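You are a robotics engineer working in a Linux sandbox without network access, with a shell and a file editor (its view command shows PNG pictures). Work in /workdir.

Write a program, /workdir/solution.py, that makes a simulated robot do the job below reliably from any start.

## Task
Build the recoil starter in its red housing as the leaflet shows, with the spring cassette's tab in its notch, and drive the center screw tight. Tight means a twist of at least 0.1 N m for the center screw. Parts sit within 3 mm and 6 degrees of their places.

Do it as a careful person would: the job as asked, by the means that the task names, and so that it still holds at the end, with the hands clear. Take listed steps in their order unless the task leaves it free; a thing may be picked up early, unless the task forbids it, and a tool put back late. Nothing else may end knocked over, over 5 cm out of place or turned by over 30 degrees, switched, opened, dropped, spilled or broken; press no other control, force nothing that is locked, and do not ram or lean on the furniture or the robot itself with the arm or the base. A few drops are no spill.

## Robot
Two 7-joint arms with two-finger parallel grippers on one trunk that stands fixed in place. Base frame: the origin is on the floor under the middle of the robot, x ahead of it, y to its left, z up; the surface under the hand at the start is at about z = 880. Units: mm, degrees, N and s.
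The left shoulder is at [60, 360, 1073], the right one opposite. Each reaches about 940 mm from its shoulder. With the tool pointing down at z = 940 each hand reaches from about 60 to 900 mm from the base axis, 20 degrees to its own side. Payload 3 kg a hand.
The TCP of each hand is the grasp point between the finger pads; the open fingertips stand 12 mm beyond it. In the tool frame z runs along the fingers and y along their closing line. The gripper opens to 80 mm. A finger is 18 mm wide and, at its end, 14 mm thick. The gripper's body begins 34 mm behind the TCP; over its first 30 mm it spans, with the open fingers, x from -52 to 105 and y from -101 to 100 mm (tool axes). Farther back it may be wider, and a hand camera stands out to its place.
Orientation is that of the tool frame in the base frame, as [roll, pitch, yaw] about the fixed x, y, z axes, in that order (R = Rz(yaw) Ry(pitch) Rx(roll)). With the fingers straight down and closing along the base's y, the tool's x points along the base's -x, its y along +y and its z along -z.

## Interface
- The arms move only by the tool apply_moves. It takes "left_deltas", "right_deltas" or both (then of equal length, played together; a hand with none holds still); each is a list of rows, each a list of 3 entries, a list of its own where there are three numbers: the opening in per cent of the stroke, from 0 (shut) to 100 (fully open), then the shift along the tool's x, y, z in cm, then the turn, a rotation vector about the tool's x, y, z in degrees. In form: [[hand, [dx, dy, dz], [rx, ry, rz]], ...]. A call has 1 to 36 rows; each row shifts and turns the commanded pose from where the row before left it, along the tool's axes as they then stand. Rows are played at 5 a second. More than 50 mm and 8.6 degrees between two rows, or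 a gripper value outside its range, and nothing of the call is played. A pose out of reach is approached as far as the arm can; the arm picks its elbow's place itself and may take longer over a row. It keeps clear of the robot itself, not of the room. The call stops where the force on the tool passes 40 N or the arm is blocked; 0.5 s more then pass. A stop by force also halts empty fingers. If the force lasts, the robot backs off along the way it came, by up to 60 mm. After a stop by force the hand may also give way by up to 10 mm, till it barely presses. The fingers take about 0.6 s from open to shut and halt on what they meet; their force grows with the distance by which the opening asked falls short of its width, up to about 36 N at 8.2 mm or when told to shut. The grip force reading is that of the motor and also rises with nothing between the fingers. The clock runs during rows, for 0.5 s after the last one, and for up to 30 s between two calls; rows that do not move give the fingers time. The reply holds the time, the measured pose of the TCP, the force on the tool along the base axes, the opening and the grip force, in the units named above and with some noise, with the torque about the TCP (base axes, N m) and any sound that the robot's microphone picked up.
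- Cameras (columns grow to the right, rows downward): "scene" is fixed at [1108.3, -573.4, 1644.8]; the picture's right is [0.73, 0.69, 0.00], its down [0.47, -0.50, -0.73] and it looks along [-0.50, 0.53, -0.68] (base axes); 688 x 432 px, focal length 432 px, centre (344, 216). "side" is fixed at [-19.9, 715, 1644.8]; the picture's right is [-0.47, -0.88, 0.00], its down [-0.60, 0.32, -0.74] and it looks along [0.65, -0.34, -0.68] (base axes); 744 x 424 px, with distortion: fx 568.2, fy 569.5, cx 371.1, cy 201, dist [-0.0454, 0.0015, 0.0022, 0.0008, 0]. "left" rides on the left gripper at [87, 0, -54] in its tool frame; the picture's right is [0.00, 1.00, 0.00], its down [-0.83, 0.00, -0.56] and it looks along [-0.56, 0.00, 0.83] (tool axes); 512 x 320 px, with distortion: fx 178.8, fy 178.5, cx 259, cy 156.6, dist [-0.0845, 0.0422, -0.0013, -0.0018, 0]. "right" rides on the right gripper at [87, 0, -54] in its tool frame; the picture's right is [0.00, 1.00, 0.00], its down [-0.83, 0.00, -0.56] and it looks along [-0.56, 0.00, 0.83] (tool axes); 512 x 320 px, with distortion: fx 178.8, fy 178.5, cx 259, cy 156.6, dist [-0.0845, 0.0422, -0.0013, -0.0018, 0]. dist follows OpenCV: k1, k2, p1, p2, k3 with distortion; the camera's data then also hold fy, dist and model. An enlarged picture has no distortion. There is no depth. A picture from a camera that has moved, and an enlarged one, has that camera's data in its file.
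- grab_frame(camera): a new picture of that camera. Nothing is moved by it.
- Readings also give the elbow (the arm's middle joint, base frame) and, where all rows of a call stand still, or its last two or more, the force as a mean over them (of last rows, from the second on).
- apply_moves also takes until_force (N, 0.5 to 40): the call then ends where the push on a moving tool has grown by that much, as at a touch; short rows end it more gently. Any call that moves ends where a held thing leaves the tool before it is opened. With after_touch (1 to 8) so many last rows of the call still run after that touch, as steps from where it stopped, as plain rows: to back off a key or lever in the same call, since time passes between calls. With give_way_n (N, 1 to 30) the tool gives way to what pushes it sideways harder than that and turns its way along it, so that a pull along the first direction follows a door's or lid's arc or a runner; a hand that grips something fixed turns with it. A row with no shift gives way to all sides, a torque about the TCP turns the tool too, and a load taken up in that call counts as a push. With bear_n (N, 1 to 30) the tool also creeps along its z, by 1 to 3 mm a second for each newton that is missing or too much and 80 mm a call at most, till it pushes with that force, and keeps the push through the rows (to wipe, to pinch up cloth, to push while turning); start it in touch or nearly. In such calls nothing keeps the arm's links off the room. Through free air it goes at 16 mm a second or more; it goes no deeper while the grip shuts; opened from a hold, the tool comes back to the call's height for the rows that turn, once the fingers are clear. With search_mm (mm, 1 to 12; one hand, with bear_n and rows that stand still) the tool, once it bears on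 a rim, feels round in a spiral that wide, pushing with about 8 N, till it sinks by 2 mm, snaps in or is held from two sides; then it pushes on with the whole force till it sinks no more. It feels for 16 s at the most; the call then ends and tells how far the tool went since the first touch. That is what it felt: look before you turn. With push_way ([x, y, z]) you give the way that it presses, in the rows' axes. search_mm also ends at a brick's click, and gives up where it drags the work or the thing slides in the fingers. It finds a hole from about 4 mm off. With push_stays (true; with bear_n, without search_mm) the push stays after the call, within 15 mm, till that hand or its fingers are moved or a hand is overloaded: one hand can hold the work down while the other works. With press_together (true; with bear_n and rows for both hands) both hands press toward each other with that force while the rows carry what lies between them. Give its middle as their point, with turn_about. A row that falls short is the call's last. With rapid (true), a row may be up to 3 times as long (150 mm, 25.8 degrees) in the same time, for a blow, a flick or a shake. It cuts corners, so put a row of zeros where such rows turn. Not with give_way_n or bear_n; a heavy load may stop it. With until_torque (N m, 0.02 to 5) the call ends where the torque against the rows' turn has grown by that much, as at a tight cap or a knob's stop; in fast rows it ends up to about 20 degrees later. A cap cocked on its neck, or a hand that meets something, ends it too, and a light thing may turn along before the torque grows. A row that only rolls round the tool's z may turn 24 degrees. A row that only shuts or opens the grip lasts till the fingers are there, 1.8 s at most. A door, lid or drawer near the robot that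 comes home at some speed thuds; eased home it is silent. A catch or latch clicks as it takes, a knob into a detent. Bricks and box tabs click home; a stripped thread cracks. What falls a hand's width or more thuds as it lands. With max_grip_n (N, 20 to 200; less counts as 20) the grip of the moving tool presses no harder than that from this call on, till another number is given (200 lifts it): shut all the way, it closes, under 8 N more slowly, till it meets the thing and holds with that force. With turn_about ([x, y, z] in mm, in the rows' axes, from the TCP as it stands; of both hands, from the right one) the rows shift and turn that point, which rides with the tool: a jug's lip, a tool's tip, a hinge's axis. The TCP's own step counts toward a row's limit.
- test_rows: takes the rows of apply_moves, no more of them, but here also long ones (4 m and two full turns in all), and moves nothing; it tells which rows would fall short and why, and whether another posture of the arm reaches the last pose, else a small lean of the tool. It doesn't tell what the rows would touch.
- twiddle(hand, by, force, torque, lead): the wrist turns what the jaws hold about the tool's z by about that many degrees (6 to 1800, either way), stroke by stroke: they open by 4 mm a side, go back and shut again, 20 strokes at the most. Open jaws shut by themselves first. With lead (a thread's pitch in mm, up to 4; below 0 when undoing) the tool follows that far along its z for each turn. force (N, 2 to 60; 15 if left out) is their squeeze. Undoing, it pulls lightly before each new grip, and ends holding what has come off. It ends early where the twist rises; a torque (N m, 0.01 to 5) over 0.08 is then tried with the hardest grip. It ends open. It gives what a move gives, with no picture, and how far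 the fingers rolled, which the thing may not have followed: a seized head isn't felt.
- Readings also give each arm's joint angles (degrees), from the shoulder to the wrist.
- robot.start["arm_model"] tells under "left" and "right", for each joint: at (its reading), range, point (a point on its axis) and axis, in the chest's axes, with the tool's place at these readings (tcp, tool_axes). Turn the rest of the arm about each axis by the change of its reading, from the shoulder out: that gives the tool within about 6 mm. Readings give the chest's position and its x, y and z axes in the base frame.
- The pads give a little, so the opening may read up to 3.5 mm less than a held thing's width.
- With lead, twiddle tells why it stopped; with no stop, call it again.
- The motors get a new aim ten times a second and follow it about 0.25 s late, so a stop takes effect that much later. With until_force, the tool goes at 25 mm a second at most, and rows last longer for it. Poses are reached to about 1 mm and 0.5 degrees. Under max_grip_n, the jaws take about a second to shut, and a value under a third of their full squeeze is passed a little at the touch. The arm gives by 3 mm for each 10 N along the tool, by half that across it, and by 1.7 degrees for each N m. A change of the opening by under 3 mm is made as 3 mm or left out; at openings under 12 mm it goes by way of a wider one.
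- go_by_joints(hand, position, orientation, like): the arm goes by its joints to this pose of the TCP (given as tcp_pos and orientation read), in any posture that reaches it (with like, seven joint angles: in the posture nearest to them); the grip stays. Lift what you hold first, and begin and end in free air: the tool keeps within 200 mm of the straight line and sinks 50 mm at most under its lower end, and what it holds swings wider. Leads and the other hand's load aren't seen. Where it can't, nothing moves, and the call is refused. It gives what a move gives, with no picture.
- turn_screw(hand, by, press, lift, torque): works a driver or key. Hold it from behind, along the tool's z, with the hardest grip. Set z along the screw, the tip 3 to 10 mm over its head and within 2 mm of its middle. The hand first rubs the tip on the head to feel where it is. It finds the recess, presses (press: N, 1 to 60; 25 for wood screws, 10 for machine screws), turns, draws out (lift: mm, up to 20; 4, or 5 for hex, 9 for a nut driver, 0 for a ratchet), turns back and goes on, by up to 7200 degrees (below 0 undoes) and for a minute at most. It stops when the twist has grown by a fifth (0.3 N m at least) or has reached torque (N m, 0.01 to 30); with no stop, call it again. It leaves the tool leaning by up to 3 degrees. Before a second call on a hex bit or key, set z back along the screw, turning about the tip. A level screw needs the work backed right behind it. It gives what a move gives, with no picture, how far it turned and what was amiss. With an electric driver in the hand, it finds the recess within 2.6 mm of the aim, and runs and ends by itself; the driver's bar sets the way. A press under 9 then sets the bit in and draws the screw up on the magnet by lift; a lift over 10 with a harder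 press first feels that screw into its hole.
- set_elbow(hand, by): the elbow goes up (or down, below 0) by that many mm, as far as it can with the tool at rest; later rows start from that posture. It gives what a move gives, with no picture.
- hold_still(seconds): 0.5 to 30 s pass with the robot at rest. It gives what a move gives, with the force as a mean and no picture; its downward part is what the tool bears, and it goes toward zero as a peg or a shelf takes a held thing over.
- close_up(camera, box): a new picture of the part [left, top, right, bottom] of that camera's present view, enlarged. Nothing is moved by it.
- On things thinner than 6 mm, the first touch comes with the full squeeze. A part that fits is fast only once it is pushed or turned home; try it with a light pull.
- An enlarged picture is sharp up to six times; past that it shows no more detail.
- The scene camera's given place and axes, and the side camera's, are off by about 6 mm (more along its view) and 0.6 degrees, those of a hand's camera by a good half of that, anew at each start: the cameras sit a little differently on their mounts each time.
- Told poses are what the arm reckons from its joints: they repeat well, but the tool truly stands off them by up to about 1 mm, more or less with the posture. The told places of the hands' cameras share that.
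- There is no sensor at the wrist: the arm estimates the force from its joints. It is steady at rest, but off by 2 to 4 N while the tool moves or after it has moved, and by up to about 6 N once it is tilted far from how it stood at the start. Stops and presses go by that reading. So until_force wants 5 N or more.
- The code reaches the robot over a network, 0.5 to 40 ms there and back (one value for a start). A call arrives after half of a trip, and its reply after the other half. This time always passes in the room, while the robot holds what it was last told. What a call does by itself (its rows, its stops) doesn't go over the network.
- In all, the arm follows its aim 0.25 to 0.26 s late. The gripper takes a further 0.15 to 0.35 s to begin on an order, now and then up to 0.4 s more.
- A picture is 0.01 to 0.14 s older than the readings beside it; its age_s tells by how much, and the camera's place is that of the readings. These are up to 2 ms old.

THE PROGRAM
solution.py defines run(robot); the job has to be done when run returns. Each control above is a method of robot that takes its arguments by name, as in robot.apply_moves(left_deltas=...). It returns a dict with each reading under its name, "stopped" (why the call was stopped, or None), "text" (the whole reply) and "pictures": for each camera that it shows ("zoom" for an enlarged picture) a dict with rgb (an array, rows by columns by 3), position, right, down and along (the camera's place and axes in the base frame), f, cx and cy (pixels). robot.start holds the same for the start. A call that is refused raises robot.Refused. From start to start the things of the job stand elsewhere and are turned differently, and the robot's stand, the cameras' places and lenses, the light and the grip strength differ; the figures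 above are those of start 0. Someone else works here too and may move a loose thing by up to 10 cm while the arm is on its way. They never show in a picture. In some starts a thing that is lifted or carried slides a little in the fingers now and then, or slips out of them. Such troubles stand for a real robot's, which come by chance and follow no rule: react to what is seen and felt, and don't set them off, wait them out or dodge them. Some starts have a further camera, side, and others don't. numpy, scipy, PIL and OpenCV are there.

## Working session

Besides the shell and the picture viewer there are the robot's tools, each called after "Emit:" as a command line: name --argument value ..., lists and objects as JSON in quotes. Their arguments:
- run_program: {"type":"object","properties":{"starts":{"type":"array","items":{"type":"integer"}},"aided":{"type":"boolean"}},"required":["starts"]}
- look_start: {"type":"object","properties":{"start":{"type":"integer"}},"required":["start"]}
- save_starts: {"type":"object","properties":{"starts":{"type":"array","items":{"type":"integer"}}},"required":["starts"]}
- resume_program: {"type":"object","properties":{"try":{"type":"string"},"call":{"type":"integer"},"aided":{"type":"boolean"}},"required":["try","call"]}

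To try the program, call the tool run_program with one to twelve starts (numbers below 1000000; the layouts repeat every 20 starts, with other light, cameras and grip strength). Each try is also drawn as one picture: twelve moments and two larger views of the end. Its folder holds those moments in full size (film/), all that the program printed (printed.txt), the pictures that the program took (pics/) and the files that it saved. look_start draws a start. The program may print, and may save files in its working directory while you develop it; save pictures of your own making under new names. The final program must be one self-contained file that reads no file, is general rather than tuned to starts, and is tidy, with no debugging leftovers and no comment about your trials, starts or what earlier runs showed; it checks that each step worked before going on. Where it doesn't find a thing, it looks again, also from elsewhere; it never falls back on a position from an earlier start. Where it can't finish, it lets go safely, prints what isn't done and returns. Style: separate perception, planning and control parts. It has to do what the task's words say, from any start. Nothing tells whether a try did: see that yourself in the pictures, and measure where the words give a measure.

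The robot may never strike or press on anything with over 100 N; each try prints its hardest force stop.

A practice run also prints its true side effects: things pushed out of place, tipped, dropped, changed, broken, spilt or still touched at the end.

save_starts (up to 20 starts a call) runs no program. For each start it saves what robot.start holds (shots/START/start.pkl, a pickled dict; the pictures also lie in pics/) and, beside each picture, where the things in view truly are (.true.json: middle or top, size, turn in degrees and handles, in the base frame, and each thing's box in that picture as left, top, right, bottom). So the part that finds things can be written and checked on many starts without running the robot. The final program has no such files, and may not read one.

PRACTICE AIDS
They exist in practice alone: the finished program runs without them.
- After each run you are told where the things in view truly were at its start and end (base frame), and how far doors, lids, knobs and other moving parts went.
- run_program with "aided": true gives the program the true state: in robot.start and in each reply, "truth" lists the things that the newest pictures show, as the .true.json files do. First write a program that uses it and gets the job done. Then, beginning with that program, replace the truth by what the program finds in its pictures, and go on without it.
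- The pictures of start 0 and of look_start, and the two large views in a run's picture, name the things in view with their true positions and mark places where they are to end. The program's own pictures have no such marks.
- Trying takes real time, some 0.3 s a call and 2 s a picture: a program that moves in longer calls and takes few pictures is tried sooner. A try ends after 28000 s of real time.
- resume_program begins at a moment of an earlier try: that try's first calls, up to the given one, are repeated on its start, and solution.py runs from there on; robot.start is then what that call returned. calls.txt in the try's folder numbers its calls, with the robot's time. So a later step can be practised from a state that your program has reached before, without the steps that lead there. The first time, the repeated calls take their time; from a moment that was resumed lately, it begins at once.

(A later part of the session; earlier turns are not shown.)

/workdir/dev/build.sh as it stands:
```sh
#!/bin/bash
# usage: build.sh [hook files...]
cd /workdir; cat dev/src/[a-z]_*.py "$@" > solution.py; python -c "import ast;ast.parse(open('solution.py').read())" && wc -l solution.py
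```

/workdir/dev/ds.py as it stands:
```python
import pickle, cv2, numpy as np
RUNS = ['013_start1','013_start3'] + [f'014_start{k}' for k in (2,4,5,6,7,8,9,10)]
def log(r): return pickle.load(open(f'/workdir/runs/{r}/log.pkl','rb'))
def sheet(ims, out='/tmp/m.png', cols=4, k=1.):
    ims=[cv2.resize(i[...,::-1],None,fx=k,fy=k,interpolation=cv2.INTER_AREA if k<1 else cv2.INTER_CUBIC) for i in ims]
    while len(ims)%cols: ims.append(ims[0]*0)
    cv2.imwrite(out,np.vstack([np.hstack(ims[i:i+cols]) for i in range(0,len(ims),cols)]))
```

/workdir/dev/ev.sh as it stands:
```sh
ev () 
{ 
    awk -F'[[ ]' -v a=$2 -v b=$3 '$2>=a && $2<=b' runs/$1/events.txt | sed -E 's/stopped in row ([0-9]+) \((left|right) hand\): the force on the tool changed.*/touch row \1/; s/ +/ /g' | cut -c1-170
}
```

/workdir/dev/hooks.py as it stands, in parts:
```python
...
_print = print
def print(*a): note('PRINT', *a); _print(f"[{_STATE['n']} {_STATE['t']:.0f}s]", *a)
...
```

```bash
cd /workdir; ls runs | tail -20; sed -n 655,675p runs/022_start26/calls.txt | cut -c1-260; . dev/ev.sh; ev 022_start26 640 700; cat /tmp/x.py; cat dev/lib.py | head -80; cat dev/edit.py /tmp/ed.py | head -40
```

```text
018_start13
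018_start14
018_start15
018_start16
018_start17
018_start18
019_start20
019_start21
020_start22
020_start23
021_start22
021_start23
021_start24
021_start25
022_start23
022_start25
022_start26
022_start27
023_start26
024_start26
655 1160.7 s apply_moves
656 1162.4 s apply_moves
657 1164.1 s apply_moves
658 1165.8 s apply_moves
659 1166.6 s apply_moves
660 1168.3 s apply_moves
661 1170.8 s apply_moves
662 1173.9 s apply_moves
663 1176.8 s apply_moves
664 1179.1 s apply_moves
665 1180.1 s apply_moves
666 1181.0 s apply_moves
667 1181.9 s apply_moves
668 1182.6 s apply_moves
669 1182.6 s close_up
670 1185.3 s apply_moves
671 1185.3 s close_up
672 1187.8 s apply_moves
673 1187.8 s close_up
674 1192.5 s apply_moves
[640 1135s] #177 track friction plate align sup 0.86 [767.3, -20.0, 937.0, 0.1, -0.3, 0.5] d [-0.8 -0.1 0. -0.1 -0.1 -0. ] 0.1s
[640 1135s] #178 track center screw* align sup 0.94 [768.5, -21.0, 933.9, -2.3, -0.1, 3.1] d [ 0.5 -0.4 -0.2 0.1 -1.1 3.5] 0.0s
[640 1135s] #179 track screwdriver measure_bit sup 0.71 [768.3, -20.2, 965.1, -1.4, -0.1, -91.5] d [-0.3 -0.1 -1.1 -0.9 1. -0. ] 0.2s
[641 1136s] settled [ 0. 0.2 -0.1] [-0. 0. -0.1]
[642 1138s] ! apply_moves ["touch row 9
[643 1140s] torque 0.27 yaw 88.0 tip [769.5 -19.7 951.7]
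[644 1142s] torque 0.28 yaw 82.0 tip [769.8 -19.4 951.6]
[645 1144s] torque 0.09 yaw 76.0 tip [769.8 -19.3 950.8]
[646 1145s] torque 0.25 yaw 70.0 tip [769.7 -19.6 950.6]
[647 1147s] torque 0.23 yaw 65.0 tip [769.6 -19.8 950.6]
[648 1149s] torque 0.28 yaw 58.0 tip [769.5 -19.9 950.5]
[649 1150s] torque 0.34 yaw 53.0 tip [769.8 -20.1 950.6]
[650 1152s] torque 0.31 yaw 47.0 tip [769.8 -20.2 950.6]
[651 1154s] torque 0.41 yaw 41.0 tip [769.4 -20.6 950.5]
[652 1156s] torque 0.41 yaw 35.0 tip [769.2 -20.9 950.6]
[653 1157s] torque 0.44 yaw 29.0 tip [769.2 -21.1 950.3]
[654 1159s] torque 0.37 yaw 24.0 tip [768.9 -20.9 950.4]
[655 1161s] torque 0.49 yaw 18.0 tip [768.8 -20.9 950.3]
[656 1162s] torque 0.54 yaw 12.0 tip [768.8 -20.9 950.2]
[657 1164s] torque 0.59 yaw 6.0 tip [768.7 -20.6 950.3]
[658 1166s] torque 0.62 yaw 0.0 tip [769.4 -19.7 950.3]
[659 1167s] ! apply_moves ["right hand out of reach, approached as far as the arm can: row 1 (row 1: the arm would meet the robot's body; short by 0.0 mm and "]
[659 1167s] torque 0.62 yaw -0.0 tip [769.6 -19.5 950.3]
[660 1168s] torque -0.09 yaw 5.0 tip [769.6 -19.2 950.4]
[661 1171s] STROKE True -0.28 [769.1 -19.5 951.1]
[662 1174s] DONE drive the screw tight
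[663 1177s] ! apply_moves ['stops so far: 1, the hardest at 42 N', 'stopped in row 12 (right hand): the force on the tool passed its limit at 42 N (the readings are from 
[663 1177s] PRINT Trying again: the screwdriver slipped out of the fingers.
[664 1179s] ! apply_moves ['stops so far: 2, the hardest at 46 N', 'stopped in row 6 (right hand): the force on the tool passed its limit at 46 N (the readings are from a
[664 1179s] PRINT Trying again: the right hand met something on its way.
[665 1180s] ! apply_moves ['stops so far: 3, the hardest at 46 N', 'stopped in row 1 (right hand): the force on the tool passed its limit at 46 N (the readings are from a
[665 1180s] PRINT Trying again: the right hand met something on its way.
[666 1181s] ! apply_moves ['stops so far: 4, the hardest at 46 N', 'stopped in row 1 (right hand): the force on the tool passed its limit at 46 N (the readings are from a
[666 1181s] PRINT Trying again: the right hand met something on its way.
[667 1182s] ! apply_moves ['stops so far: 5, the hardest at 46 N', 'stopped in row 1 (right hand): the force on the tool passed its limit at 44 N (the readings are from a
[667 1182s] PRINT Trying again: the right hand met something on its way.
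[668 1183s] ! apply_moves ['stops so far: 5, the hardest at 46 N']
[669 1183s] guess screwdriver 159 [([830.0, -30.0, 890.0], 87, 0.52), ([908.0, -317.0, 891.0], 87, 0.35)] 0.1s
[670 1185s] ! apply_moves ['stops so far: 5, the hardest at 46 N']
[672 1188s] ! apply_moves ['stops so far: 5, the hardest at 46 N']
[673 1188s] #180 track screwdriver identify sup 0.53 [832.3, -17.6, 879.9, 75.8, -61.2, 79.7] d [ 0. 0.2 -0.1 -0. 0. 0. ] 0.2s
[673 1188s] #181 track screwdriver identify sup 0.61 [839.2, -20.5, 879.0, 74.7, -62.1, 78.6] d [ 6.9 -2.7 -0.9 0.1 -0.1 -1.5] 0.2s
[673 1188s] #182 identify screwdriver examine sup 0.57 [832.3, -17.8, 880.0, 75.7, -61.2, 79.7] d [ 1.8 12.4 -9.7 -0. -0. 1.8] 0.9s
[673 1188s] plan screwdriver None 0.5s
[673 1188s] PRINT STOPPED the screwdriver cannot be taken as it lies
[674 1192s] ! apply_moves ['stops so far: 5, the hardest at 46 N']

def _run(robot):
    b = Builder(robot); arm = b.crew.arms['right']; arm.gap = 0
    b.bench.housing.pose = pose((768,-20,889))
    home = pose(*np.reshape([694.7, -176.8, 909.8, 105.43474413092623, -106.4828141750356, 35.01062522431817],(2,3))); frame = inverse(home) @ pose(*np.reshape([693.6805850283595, -347.56712305740814, 895.81902401077, -67.40071402130842, -66.83962843600298, -71.04258987220767],(2,3)))
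    load = placed(frame, DRIVER.shape.hull)
    route = b.crew.reach(arm).route(arm.aim, shifted(home, 18*UP), 954+10, load)
    print(arm.reading('joint angles'), arm.reading('elbow'), _v(arm.pose), b.crew.reach(arm).twist(arm.pose))
    for T in route[:-1]:
        s = arm.move(T, step=25, swing=5)
        print(_v(T), b.crew.reach(arm).twist(T).round(), np.round(arm.reading('joint angles')), np.round(arm.reading('elbow')), arm.reading('force'), s)
        robot.grab_frame(camera='scene')
        if s: break
import sys, os, pickle, glob
os.chdir('/workdir'); sys.path.insert(0,'/workdir/dev')
for _f in sorted(glob.glob('dev/src/[a-z]_*.py')): exec(compile(open(_f).read(),_f,'exec'))
from ds import RUNS, log, sheet
np.set_printoptions(suppress=True, linewidth=190, precision=2)
_a=np.degrees(np.arcsin(.5628)); _r=np.radians(_a)
MOUNT=np.eye(4); MOUNT[:3,3]=[86.6,0,-53.6]; MOUNT[:3,:3]=np.array([[0,1,0],[-np.cos(_r),0,-np.sin(_r)],[-np.sin(_r),0,np.cos(_r)]]).T
def draw(view, items, others=(), k=1., gain=1.):
    im=cv2.resize(np.clip(view.rgb*gain,0,255).astype(np.uint8),None,fx=k,fy=k,interpolation=cv2.INTER_CUBIC)
    for shape,frame in items:
        p,_=visible_contours(shape,frame,view,others)
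        for u in view.pixels(placed(frame,p)): cv2.circle(im,tuple(int(a) for a in np.clip((u*k-.5)*16,-1e5,1e5)),14,(0,255,0),-1,cv2.LINE_AA,4)
    return im
def vec(T): return np.r_[origin(T),turn_of(T)]
def calib(L,h):
    E=[e for e in L if e['tag']=='finger' and e['hand']==h]
    S=[(finger_shape(e['last'][h+'_opening']),View(e['pic'],MOUNT)) for e in E]
    g=np.arange(-10,10.1,1); F=pose(np.array(list(itertools.product(g,g,g))))@FINGER_AXES
    sc=sum(likeness(s,F,v,1,None,2) for s,v in S)/3; T=F[sc.argmax()]
    f=fit(S,T,[5,5,5,.35,.35,.35],pivot=point_in(inverse(T),origin(MOUNT)),reaches=(1,.6,.4,.3,.3))
    mount=FINGER_AXES@inverse(f.pose)@MOUNT
    s,v=S[2]; p=np.array([[sg*(9+11.8),z,8.74] for sg in(-1,1) for z in range(-3,8)])
    white=np.median(v.lookup(cv2.GaussianBlur(v.rgb,(0,0),2),v.pixels(placed(f.pose,p))),0)+8
    return mount,white
def tool_of(e): return camera_pose(e['pic'])@inverse(MOUNT)
def mkview(e,cal):
    h=e['hand']; T=tool_of(e); v=View(e['pic'],T@cal[h][0],cal[h][1],[(finger_shape(e['last'][h+'_opening']),T@FINGER_AXES)]); v.tool=T; v.e=e; return v
def rect(v,c,z,half,n=600,gain=1):
    g=np.linspace(-half,half,n); Yy,Xx=np.meshgrid(g,g)
    uv=v.pixels(np.stack([c[0]-Xx,c[1]-Yy,0*Xx+z],-1)).astype(np.float32)-.5
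    return np.clip(cv2.remap(v.rgb,uv,None,cv2.INTER_CUBIC)*gain,0,255).astype(np.uint8)
SHAPES={p.name+k:s for p in (HOUSING,CASSETTE,REEL,COLLAR,PAWL,PLATE,SCREW,DRIVER) for s,k in ((p.shape,''),(p.standing,'*')) if s}
PARTS={p.name:p for p in (HOUSING,CASSETTE,REEL,COLLAR,PAWL,PLATE,SCREW,DRIVER)}
class Run:
    def __init__(s,name):
        s.name=name; d=pickle.load(open(f'runs/{name}/log.pkl','rb')); s.views,s.fits=d['views'],d['fits']
    def view(s,i):
        e=s.views[i]; v=View(dict(rgb=cv2.imdecode(e['jpg'],1),f=e['f'],cx=e['centre'][0],cy=e['centre'][1]),e['camera'],e['white'],[(finger_shape(e['opening']),e['tool']@FINGER_AXES)]); v.e=e; v.index=i; return v
    def args(s,k):
        f=s.fits[k]; return (PARTS if f['kind']=='identify' else SHAPES)[f['name']],[s.view(i) for i in f['views']],f['frame'],[(SHAPES[n],T) for n,T in f['others'] if n]
    def show(s,k,T=None,gain=1.3):
        f=s.fits[k]; what,V,_,O=s.args(k); T=f['pose'] if T is None else T
        return [draw(v,[(what.at_rest(T) if isinstance(what,Part) else what,T)],O,gain=gain) for v in V]
def truth(e,name): return [(t['centre'],t['yaw'],t['tilt']) for t in e['truth'] or [] if name in t['name']]
import glob
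def sub(letter, old, new, count=1):
    p=glob.glob(f'/workdir/dev/src/{letter}_*.py')[0]; s=open(p).read()
    assert s.count(old)>=1, ('missing', old[:70])
    assert count==0 or s.count(old)==count, ('ambiguous', s.count(old), old[:70])
    open(p,'w').write(s.replace(old,new))
def between(letter, start, end, new):
    p=glob.glob(f'/workdir/dev/src/{letter}_*.py')[0]; s=open(p).read()
    assert s.count(start)==1, ('start', s.count(start), start)
    i=s.index(start); j=s.index(end,i+len(start)) if end else len(s)
    open(p,'w').write(s[:i]+new+s[j:])
import sys; sys.path.insert(0,'/workdir/dev')
from edit import *
sub('d','''SPARE = 12.0             # the open fingers are this much wider than what they take
''','')
sub('d','''def lowest(shape, frame):''','''def open_for(width):
    """The opening with which the fingers go round something this wide."""
    return width + (12 if width > 20 else 8)


def lowest(shape, frame):''')
sub('d','finger_points(other + SPARE)','finger_points(open_for(other))')
sub('d','floor, spare, rise, steepest):','floor, opening, rise, steepest):')
sub('d','finger_points(self.width + spare)','finger_points(opening)')
sub('d','''        things = self.obstacles(item)
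        costs = grasps.cost_at(self.reach[side], item.pose, things, self.floor_under(item, item.pose), SPARE, APPROACH + 25, 48)''','''        things, floor = self.obstacles(item), self.floor_under(item, item.pose)
        costs = grasps.cost_at(self.reach[side], item.pose, things, floor, open_for(grasps.width), APPROACH + 25, 48)''')
sub('d','''        costs = grasps.cost_at(self.reach[side], goal, self.obstacles(item), self.floor_under(item, goal), 5, rise, steepest)''','''        things, floor = self.obstacles(item), self.floor_under(item, goal)
        costs = grasps.cost_at(self.reach[side], goal, things, floor, grasps.width + 5, rise, steepest)''')
sub('e','plan.width + SPARE','open_for(plan.width)',0)
sub('e','onward.width + SPARE','open_for(onward.width)')
sub('e','hold.opening + SPARE','open_for(plan.width)')
sub('e','SCREW.jaws[0].width + 8','open_for(SCREW.jaws[0].width)')
sub('b','Jaw((10, 0, 6), Y, 8.8, cost=8)','Jaw((13, 0, 6), Y, 8.6, cost=8)')
```

```bash
cd /workdir; grep -E "^\[66[3-7] " runs/022_start26/events.txt | cut -c1-500; cat > /tmp/x.py <<'E'

def _run(robot):
    s = robot.start
    _print(s['text'])
    robot.close_up(camera='scene', box=[230, 120, 480, 280])
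    robot.grab_frame(camera='right')
    robot.grab_frame(camera='left')
    try: robot.grab_frame(camera='side')
    except Exception as e: _print(e)
E
dev/build.sh dev/hooks.py /tmp/x.py dev/resume.py
```

```text
[663 1177s]    ! apply_moves ['stops so far: 1, the hardest at 42 N', 'stopped in row 12 (right hand): the force on the tool passed its limit at 42 N (the readings are from after the stop); the command']
[663 1177s] PRINT Trying again: the screwdriver slipped out of the fingers.
[664 1179s]    ! apply_moves ['stops so far: 2, the hardest at 46 N', 'stopped in row 6 (right hand): the force on the tool passed its limit at 46 N (the readings are from after the stop); the commande']
[664 1179s] PRINT Trying again: the right hand met something on its way.
[665 1180s]    ! apply_moves ['stops so far: 3, the hardest at 46 N', 'stopped in row 1 (right hand): the force on the tool passed its limit at 46 N (the readings are from after the stop); the commande']
[665 1180s] PRINT Trying again: the right hand met something on its way.
[666 1181s]    ! apply_moves ['stops so far: 4, the hardest at 46 N', 'stopped in row 1 (right hand): the force on the tool passed its limit at 46 N (the readings are from after the stop); the commande']
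[666 1181s] PRINT Trying again: the right hand met something on its way.
[667 1182s]    ! apply_moves ['stops so far: 5, the hardest at 46 N', 'stopped in row 1 (right hand): the force on the tool passed its limit at 44 N (the readings are from after the stop); the commande']
[667 1182s] PRINT Trying again: the right hand met something on its way.
1952 solution.py
```

Emit:
resume_program --try "022_start26" --call 663 --aided true

```text
start 26: the program ran to its end; ended at 1177 s after 7 calls; force stops 1, the hardest at 42 N; side effects: none; picture: runs/025_start26/film.png
truly, at the start (base frame, mm): spring cassette middle [785.0, 268.0, 894.0], turned -35.0 degrees; rope reel middle [768.0, 162.0, 902.0], turned -70.0 degrees; starter pawl middle [772.0, -172.0, 902.0], turned -90.0 degrees; starter pawl middle [772.0, -220.0, 902.0], turned -90.0 degrees; friction collar middle [838.0, -210.0, 894.0], turned -90.0 degrees; friction plate middle [840.0, -300.0, 894.0], turned -90.0 degrees; center screw middle [768.0, -270.0, 902.0], turned -90.0 degrees; cross screwdriver middle [694.0, -248.0, 904.0], turned -90.0 degrees; starter housing middle [777.0, -1.0, 915.0], turned -90.0 degrees; starter job board middle [768.0, -20.0, 903.0], turned -90.0 degrees; tire inflator pressure dial middle [922.0, 5.0, 940.0], turned to 0.0 degrees (shut 0.0, open 120.0); tire inflator start button middle [929.0, -50.0, 928.0], slid to -0.0 (shut 0.0, open 4.0); tire inflator air chuck middle [990.0, -130.0, 1022.0], turned -90.0 degrees; ball pressurizer cap middle [1100.0, 220.0, 1107.0], turned 90.0 degrees
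truly, at the end (base frame, mm): rope reel middle [768.0, -20.0, 917.0], turned -91.0 degrees; starter pawl middle [766.0, -1.0, 927.0], turned 90.0 degrees; starter pawl middle [769.0, -39.0, 927.0], turned -90.0 degrees; friction plate middle [768.0, -20.0, 943.0], turned -88.0 degrees; center screw middle [768.0, -20.0, 943.0], turned -160.0 degrees; cross screwdriver middle [759.0, -49.0, 1047.0], turned 90.0 degrees; starter housing middle [777.0, -1.0, 915.0], turned -90.0 degrees; starter job board middle [768.0, -20.0, 903.0], turned -90.0 degrees; tire inflator pressure dial middle [922.0, 5.0, 940.0], turned to 0.0 degrees (shut 0.0, open 120.0); tire inflator start button middle [929.0, -50.0, 928.0], slid to -0.0 (shut 0.0, open 4.0); tire inflator air chuck middle [990.0, -130.0, 1022.0], turned -90.0 degrees; tire inflator middle [988.0, -50.0, 961.0], turned -90.0 degrees; tire inflator hose middle [991.0, -254.0, 942.0]; starter leaflet middle [682.0, 620.0, 1013.0], turned -78.0 degrees; tire inflator cord middle [1117.0, -37.0, 935.0]; tire inflator plug middle [1147.0, 0.0, 1080.0], turned -90.0 degrees
truly, parts that move: tire inflator pressure dial turns from 0 (shut) to 120 (open) degrees: 0 at the start, 0 to 0 on the way, 0 at the end; tire inflator start button slides from 0 (shut) to 4 (open) mm: -0 at the start, -0 to -0 on the way, -0 at the end
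time_s: 1176.8
left_tcp_pos: [530.3, 310.2, 1086.7]
left_orientation: [-179.7, -0.1, 179.8]
left_force: [2.8, -0.5, 0.7]
left_moment: [-0.02, 0.27, -0.14]
left_opening: 35.7
left_finger_force: 0.1
left_joint angles: [-82.7, -59.8, 67.7, 126.6, 53.3, 88.1, -35.0]
left_elbow: [102.9, 95.0, 1259.0]
right_tcp_pos: [737.2, -79.6, 1095.3]
right_orientation: [-148.5, 18.4, -137.3]
right_force: [1.6, 1.9, 0.0]
right_moment: [-0.17, 0.16, -0.27]
right_opening: 0.0
right_finger_force: 23.3
right_joint angles: [63.3, 26.4, -43.5, 97.2, -12.6, 38.0, -2.2]
right_elbow: [197.9, -211.8, 1330.1]
right joints allow a turn about the tool's z of: [150.0, -220.0]
chest position: [0.5, 0.4, 1073.1]
chest axes: [[1.0, 0.0, -0.0005], [0.0, 1.0, -0.0003], [0.0005, 0.0003, 1.0]]
stops so far: 1, the hardest at 42 N
stopped in row 12 (right hand): the force on the tool passed its limit at 42 N (the readings are from after the stop); the commanded pose is now the measured one
```

```bash
cd /workdir; ls runs/025_start26 runs/025_start26/pics | head -40; python - <<'E'
import glob,cv2,numpy as np
fs=sorted(glob.glob('runs/025_start26/pics/*.png'))[-5:]
print(fs)
ims=[cv2.resize(cv2.imread(f),(688,432)) for f in fs if 'left' not in f][:4]
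while len(ims)<4: ims.append(ims[0]*0)
cv2.imwrite('/tmp/m.png',np.vstack([np.hstack(ims[:2]),np.hstack(ims[2:])]))
E
```

```text
runs/025_start26:
calls.txt
events.txt
film
film.png
log.pkl
pics
printed.txt
solution.py

runs/025_start26/pics:
720_left.json
720_left.png
721_right.json
721_right.png
722_scene.json
722_scene.png
723_zoom.json
723_zoom.png
724_right.json
724_right.png
725_left.json
725_left.png
726_side.json
726_side.png
['runs/025_start26/pics/722_scene.png', 'runs/025_start26/pics/723_zoom.png', 'runs/025_start26/pics/724_right.png', 'runs/025_start26/pics/725_left.png', 'runs/025_start26/pics/726_side.png']
```

View /tmp/m.png

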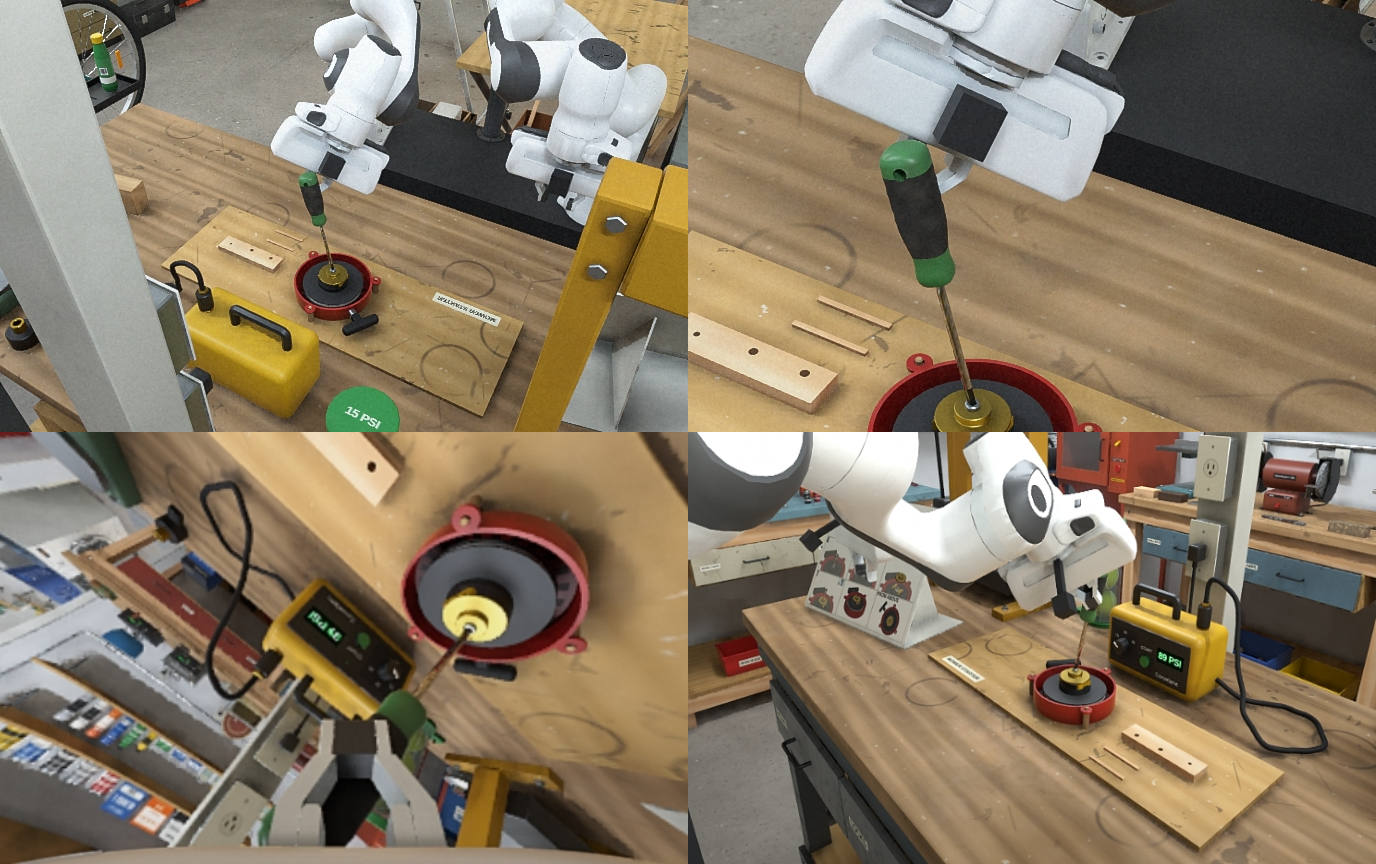

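```bash
cd /workdir; grep -h STROKE runs/018_*/events.txt runs/022_*/events.txt runs/021_*/events.txt | cut -c1-100; cat runs/024_start26/printed.txt | cut -c1-250; grep -n "^\[66[0-2] " runs/022_start26/events.txt | cut -c1-300
```

```text
[419 714s] STROKE True -0.12 [768.4 -21.  962.2]
[528 850s] STROKE True -0.43 [769.1 -21.2 963.3]
[478 784s] STROKE False -0.19 [768.8 -20.  964.8]
[509 834s] STROKE False -0.21 [768.6 -19.3 963.8]
[550 892s] STROKE False -0.16 [769.1 -19.2 964.2]
[581 942s] STROKE False 0.05 [769.2 -19.6 965.6]
[607 985s] STROKE True -0.11 [768.9 -19.3 962.7]
[425 724s] STROKE True -0.19 [767.3 -19.  959.6]
[458 782s] STROKE True -0.31 [768.7 -20.8 962.2]
[519 882s] STROKE True -0.34 [768.  -19.5 965.3]
[695 1230s] STROKE True 0.34 [768.4 -19.7 962.9]
[661 1171s] STROKE True -0.28 [769.1 -19.5 951.1]
[718 1265s] STROKE True -0.34 [769.7 -20.9 961.9]
[565 984s] STROKE True -0.29 [769.7 -19.6 962.3]
[0 0s] [65.9, 31.3, -46.1, 97.5, 2.0, 13.8, 27.9] [200.9, -189.8, 1313.1] [764.5, -21.1, 1124.1, -4.6, 130.4, 2.9] 29.29314514645452
[1 1175s] [764.5, -21.1, 1133.9, -4.6, 130.4, 2.9] 29.0 [ 66.  31. -46.  97.   2.  15.  28.] [ 200. -192. 1316.] [0.6, 2.3, -0.7] None
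[2 1176s] [752.9, -47.1, 1126.3, -22.6, 135.7, -12.9] 12.0 [ 66.  28. -47.  97.  -6.  26.  16.] [ 195. -203. 1326.] [-0.1, 2.3, 0.0] None
[3 1178s] [741.2, -73.0, 1103.0, -42.2, 140.8, -27.6] -5.0 [ 64.  27. -44.  96. -11.  37.   1.] [ 198. -209. 1328.] [0.8, 2.1, -0.1] None
[4 1179s] [729.6, -99.0, 1068.5, -63.9, 145.3, -39.8] -22.0 [ 61.  28. -41.  94. -14.  48. -14.] [ 208. -207. 1321.] [0.3, 2.8, 0.2] None
[5 1181s] [718.0, -124.9, 1030.8, -87.9, 148.1, -47.9] -38.0 [ 56.  32. -37.  91. -14.  58. -30.] [ 224. -202. 1307.] [-0.7, 1.7, 0.2] None
[6 1182s] [706.3, -150.9, 998.9, 98.3, -127.4, 43.6] -55.0 [ 54.  36. -35.  88. -14.  68. -46.] [ 240. -196. 1290.] [-0.9, 2.3, 0.4] None
[7 1183s] [694.7, -176.8, 985.7, 105.4, -106.5, 35.0] -72.0 [ 50.  38. -32.  85. -16.  77. -63.] [ 255. -198. 1279.] [-1.3, 1.2, -0.2] None
339:[660 1168s]     torque -0.09 yaw 5.0 tip [769.6 -19.2 950.4]
340:[661 1171s] STROKE True -0.28 [769.1 -19.5 951.1]
341:[662 1174s] DONE drive the screw tight
```

```bash
cd /workdir; grep -c "out of reach" runs/01[89]_*/events.txt runs/02[0-2]_*/events.txt; grep -h "out of reach" runs/01[89]_*/events.txt runs/02[0-2]_*/events.txt | cut -c1-200 | head -20; grep -h "  ! " runs/01[89]_*/events.txt runs/02[0-2]_*/events.txt | sed -E 's/^\[[0-9]+ [0-9]+s\] +//; s/[0-9.]+/N/g' | sort | uniq -c | sort -rn | cut -c1-260 | head -30
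```

```text
runs/018_start13/events.txt:0
runs/018_start14/events.txt:0
runs/018_start15/events.txt:0
runs/018_start16/events.txt:0
runs/018_start17/events.txt:0
runs/018_start18/events.txt:0
runs/019_start20/events.txt:0
runs/019_start21/events.txt:0
runs/020_start22/events.txt:0
runs/020_start23/events.txt:0
runs/021_start22/events.txt:0
runs/021_start23/events.txt:0
runs/021_start24/events.txt:0
runs/021_start25/events.txt:0
runs/022_start23/events.txt:0
runs/022_start25/events.txt:0
runs/022_start26/events.txt:1
runs/022_start27/events.txt:0
[659 1167s]    ! apply_moves ["right hand out of reach, approached as far as the arm can: row 1 (row 1: the arm would meet the robot's body; short by 0.0 mm and "]
     42 ! apply_moves ["stopped in row N (right hand): the force on the tool changed by as much as was asked; the commanded pose now lies on the row's li"]
     41 ! apply_moves ['stops so far: N, the hardest at N N']
     34 ! apply_moves ["stopped in row N (left hand): the force on the tool changed by as much as was asked; the commanded pose now lies on the row's lin"]
     22 ! twiddle ['fingers rolled: N', 'strokes: N']
     22 ! apply_moves ["stopped in row N (right hand): the force on the tool changed by as much as was asked; the commanded pose now lies on the row's lin"]
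     18 ! apply_moves ['stops so far: N, the hardest at N N', 'stopped in row N (right hand): the force on the tool passed its limit at N N (the readings are from after the stop); the commande']
      8 ! twiddle ['fingers rolled: N', 'strokes: N', 'stopped: it turns too hard, or the strokes slip, at about N N m']
      3 ! apply_moves ['stopped in row N (left hand): the held thing left the tool; the commanded pose is now the measured one']
      1 ! apply_moves ['stops so far: N, the hardest at N N', 'stopped in row N (right hand): the force on the tool passed its limit at N N (the readings are from after the stop); the command']
      1 ! apply_moves ['stopped in row N (right hand): the held thing left the tool; the commanded pose is now the measured one']
      1 ! apply_moves ["right hand out of reach, approached as far as the arm can: row N (row N: the arm would meet the robot's body; short by N mm and "]
```

```bash
cd /workdir; grep -H -E "left the tool|slipped out|no longer where|nowhere" runs/0*/events.txt runs/0*/printed.txt 2>/dev/null | grep -v "printed.txt.*Trying" | cut -c1-190; ls runs | head -40 | tr '\n' ' '
```

```text
runs/015_start0/events.txt:[82 124s]    ! apply_moves ['stopped in row 5 (left hand): the held thing left the tool; the commanded pose is now the measured one']
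runs/015_start0/events.txt:[82 124s] PRINT Trying again: the rope reel slipped out of the fingers.
runs/018_start15/events.txt:[75 108s] PRINT Trying again: the spring cassette is no longer where it was.
runs/018_start18/events.txt:[168 259s]    ! apply_moves ['stopped in row 6 (left hand): the held thing left the tool; the commanded pose is now the measured one']
runs/018_start18/events.txt:[168 259s] PRINT Trying again: the spring cassette slipped out of the fingers.
runs/020_start22/events.txt:[153 228s] PRINT Trying again: the friction collar is no longer where it was.
runs/020_start23/events.txt:[423 603s] PRINT STOPPED the pawl is nowhere to be seen
runs/021_start22/events.txt:[249 402s]    ! apply_moves ['stopped in row 9 (left hand): the held thing left the tool; the commanded pose is now the measured one']
runs/021_start22/events.txt:[249 402s] PRINT Trying again: the pawl slipped out of the fingers.
runs/021_start22/events.txt:[513 795s]    ! apply_moves ['stopped in row 1 (right hand): the held thing left the tool; the commanded pose is now the measured one']
runs/021_start22/events.txt:[513 795s] PRINT Trying again: the center screw slipped out of the fingers.
runs/022_start26/events.txt:[75 115s] PRINT Trying again: the spring cassette is no longer where it was.
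runs/022_start26/events.txt:[284 468s] PRINT Trying again: the pawl is no longer where it was.
runs/022_start26/events.txt:[663 1177s] PRINT Trying again: the screwdriver slipped out of the fingers.
runs/022_start27/events.txt:[372 639s]    ! apply_moves ['stopped in row 8 (left hand): the held thing left the tool; the commanded pose is now the measured one']
runs/022_start27/events.txt:[372 639s] PRINT Trying again: the pawl slipped out of the fingers.
runs/007_start0/printed.txt:right go [ 767.5 -270.8  934. ] err [ 0.1  1.  -1.2] [ 0.5 -0.  -0.3] F [-0.3, -0.3, -1.9] M [0.06, 0.04, -0.01] o 0.0 stopped in row 4 (right hand): the held thi
runs/013_start1/printed.txt:   ! 70.6 ['stopped in row 3 (left hand): the held thing left the tool; the commanded pose is now the measured one']
runs/013_start3/printed.txt:   ! 153.9 ['stopped in row 10 (right hand): the held thing left the tool; the commanded pose is now the measured one']
runs/014_start10/printed.txt:   ! 371.6 ['stopped in row 16 (right hand): the held thing left the tool; the commanded']
runs/014_start10/printed.txt:driver back stopped in row 16 (right hand): the held thing left the tool; the commanded pose is now the measured one ([611.0, -110.0, 894.0], -65.0, 101)
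runs/014_start7/printed.txt:   ! 95.3 ['stopped in row 4 (right hand): the held thing left the tool; the commanded ']
runs/020_start23/printed.txt:[423 603s] STOPPED the pawl is nowhere to be seen
002_start2 003_start0 004_start0 005_start0 006_start0 007_start0 008_start0 009_start0 010_start0 011_start0 012_start0 013_start1 013_start3 014_start10 014_start2 014_start4 014_start5 014_start6 014_start7 014_start8 014_start9 015_start0 015_start2 016_start0 017_start11 017_start12 018_start13 018_start14 018_start15 018_start16 018_start17 018_start18 019_start20 019_start21 020_start22 020_start23 021_start22 021_start23 021_start24 021_start25 
```

```bash
cd /workdir; cat dev/plans.py; cat /tmp/t3.py; python -c "import mujoco" ; python -c "import pybullet"
```

```text
exec(open('/workdir/dev/lib.py').read())
import time
start=pickle.load(open('shots/0/start.pkl','rb'))
def bench(n):
    b=Bench(); b.housing.pose=pose((768,-20,889))
    homes=[pose((788,271,889),54*UP),pose((768,162,889),20*UP),pose((838,-210,889)),pose((761.5,-172,902)),pose((761.5,-220,902)),pose((840,-300,889)),pose((768,-270,893))]
    for k,(i,h) in enumerate(zip(b.steps,homes)):
        i.pose=h
        if k<n: i.pose=i.goal(h); i.seated=True
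    b.driver.pose=pose((693,-348,896),(-67.3,-67,-71))
    return b
def lie(part,rest,xy,yaw,z=889):
    _,F=resting(part,rest); T=spun(yaw)@F[0]; return unspun(part,shifted(T,[*xy,z]))
if __name__=='__main__':
  for n,rest,xy,yaw in [(2,UP,(838,-210),0),(3,Y,(755,-117),0),(3,-Y,(810,-150),100),(4,-UP,(730,-150),50),(6,X+.17*UP,(810,-200),30),(6,X+.17*UP,(730,-250),120),(6,-UP,(810,-200),0),(2,X,(830,-170),20),(5,-UP,(830,-250),0)]:
    b=bench(n); P=Planner(start,b); it=b.steps[n]; it.pose=lie(it.part,rest,xy,yaw)
    t=time.time(); p=P.delivery(it); print(it.part.name,rest,xy,'%.1fs'%(time.time()-t))
    if p is None: print('   NONE'); continue
    tilt=lambda T: angle_between(axis(T),-UP).round()
    print('   ',p.side,p.width,'cost %.1f'%p.cost,'tilt',tilt(it.pose@p.grasp),'twist',P.reach[p.side].twist(it.pose@p.grasp).round(),P.reach[p.side].twist(p.goal@p.grasp).round(),'tcp',origin(p.grasp),axis(p.goal@p.grasp),origin(p.goal))
    if p.onward:
        o=p.onward; print('   ',o.side,o.width,'tilt',tilt(o.goal@o.grasp),'twist',P.reach[o.side].twist(p.goal@o.grasp).round(),P.reach[o.side].twist(o.goal@o.grasp).round(),'tcp',origin(o.grasp),axis(p.goal@o.grasp),'angle',angle_between(axis(p.grasp),axis(o.grasp)).round(),'crowd',crowding(p.grasp[None],o.grasp[None],(p.width,o.width)))
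import sys
seed=int(sys.argv[1]); __name__='x'
exec(open('/workdir/dev/plans.py').read())
rng=np.random.default_rng(seed)
for trial in range(14):
    n=rng.choice([3,4,3,4,6,6,2,5]); b=bench(n); P=Planner(start,b); it=b.steps[n]
    rests=it.part.rests[1:]; rest=rests[rng.integers(len(rests))]
    while True:
        xy=(rng.uniform(700,850),rng.uniform(-310,-90)); yaw=rng.uniform(0,360); it.pose=lie(it.part,rest,xy,yaw)
        h=placed(it.pose,it.part.shape.hull); 
        if gaps(h[h[:,2]>890],P.obstacles(it),889).min()>0: break
    out=f'{n} {it.part.name} {rest} {np.round(xy)} {yaw:.0f}:'; t=time.time()
    for k in range(5):
        p=P.delivery(it)
        if p: out+=f' {"RELAY" if p.onward else "DIRECT"} {p.side} {p.width}>{p.onward and p.onward.width} {p.cost:.0f}'; break
        p=P.removal(it)
        if p: out+=f' remove({p.cost:.0f})'; it.pose=p.goal; continue
        p=P.nudge(it)
        if p: out+=f' nudge({p.cost:.0f})->{origin(p.goal)[:2].round()}'; it.pose=p.goal; continue
        out+=' STUCK'; break
    print(out,'%.0fs'%(time.time()-t),flush=True)Traceback (most recent call last):
  File "<string>", line 1, in <module>
    import pybullet
ModuleNotFoundError: No module named 'pybullet'
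```

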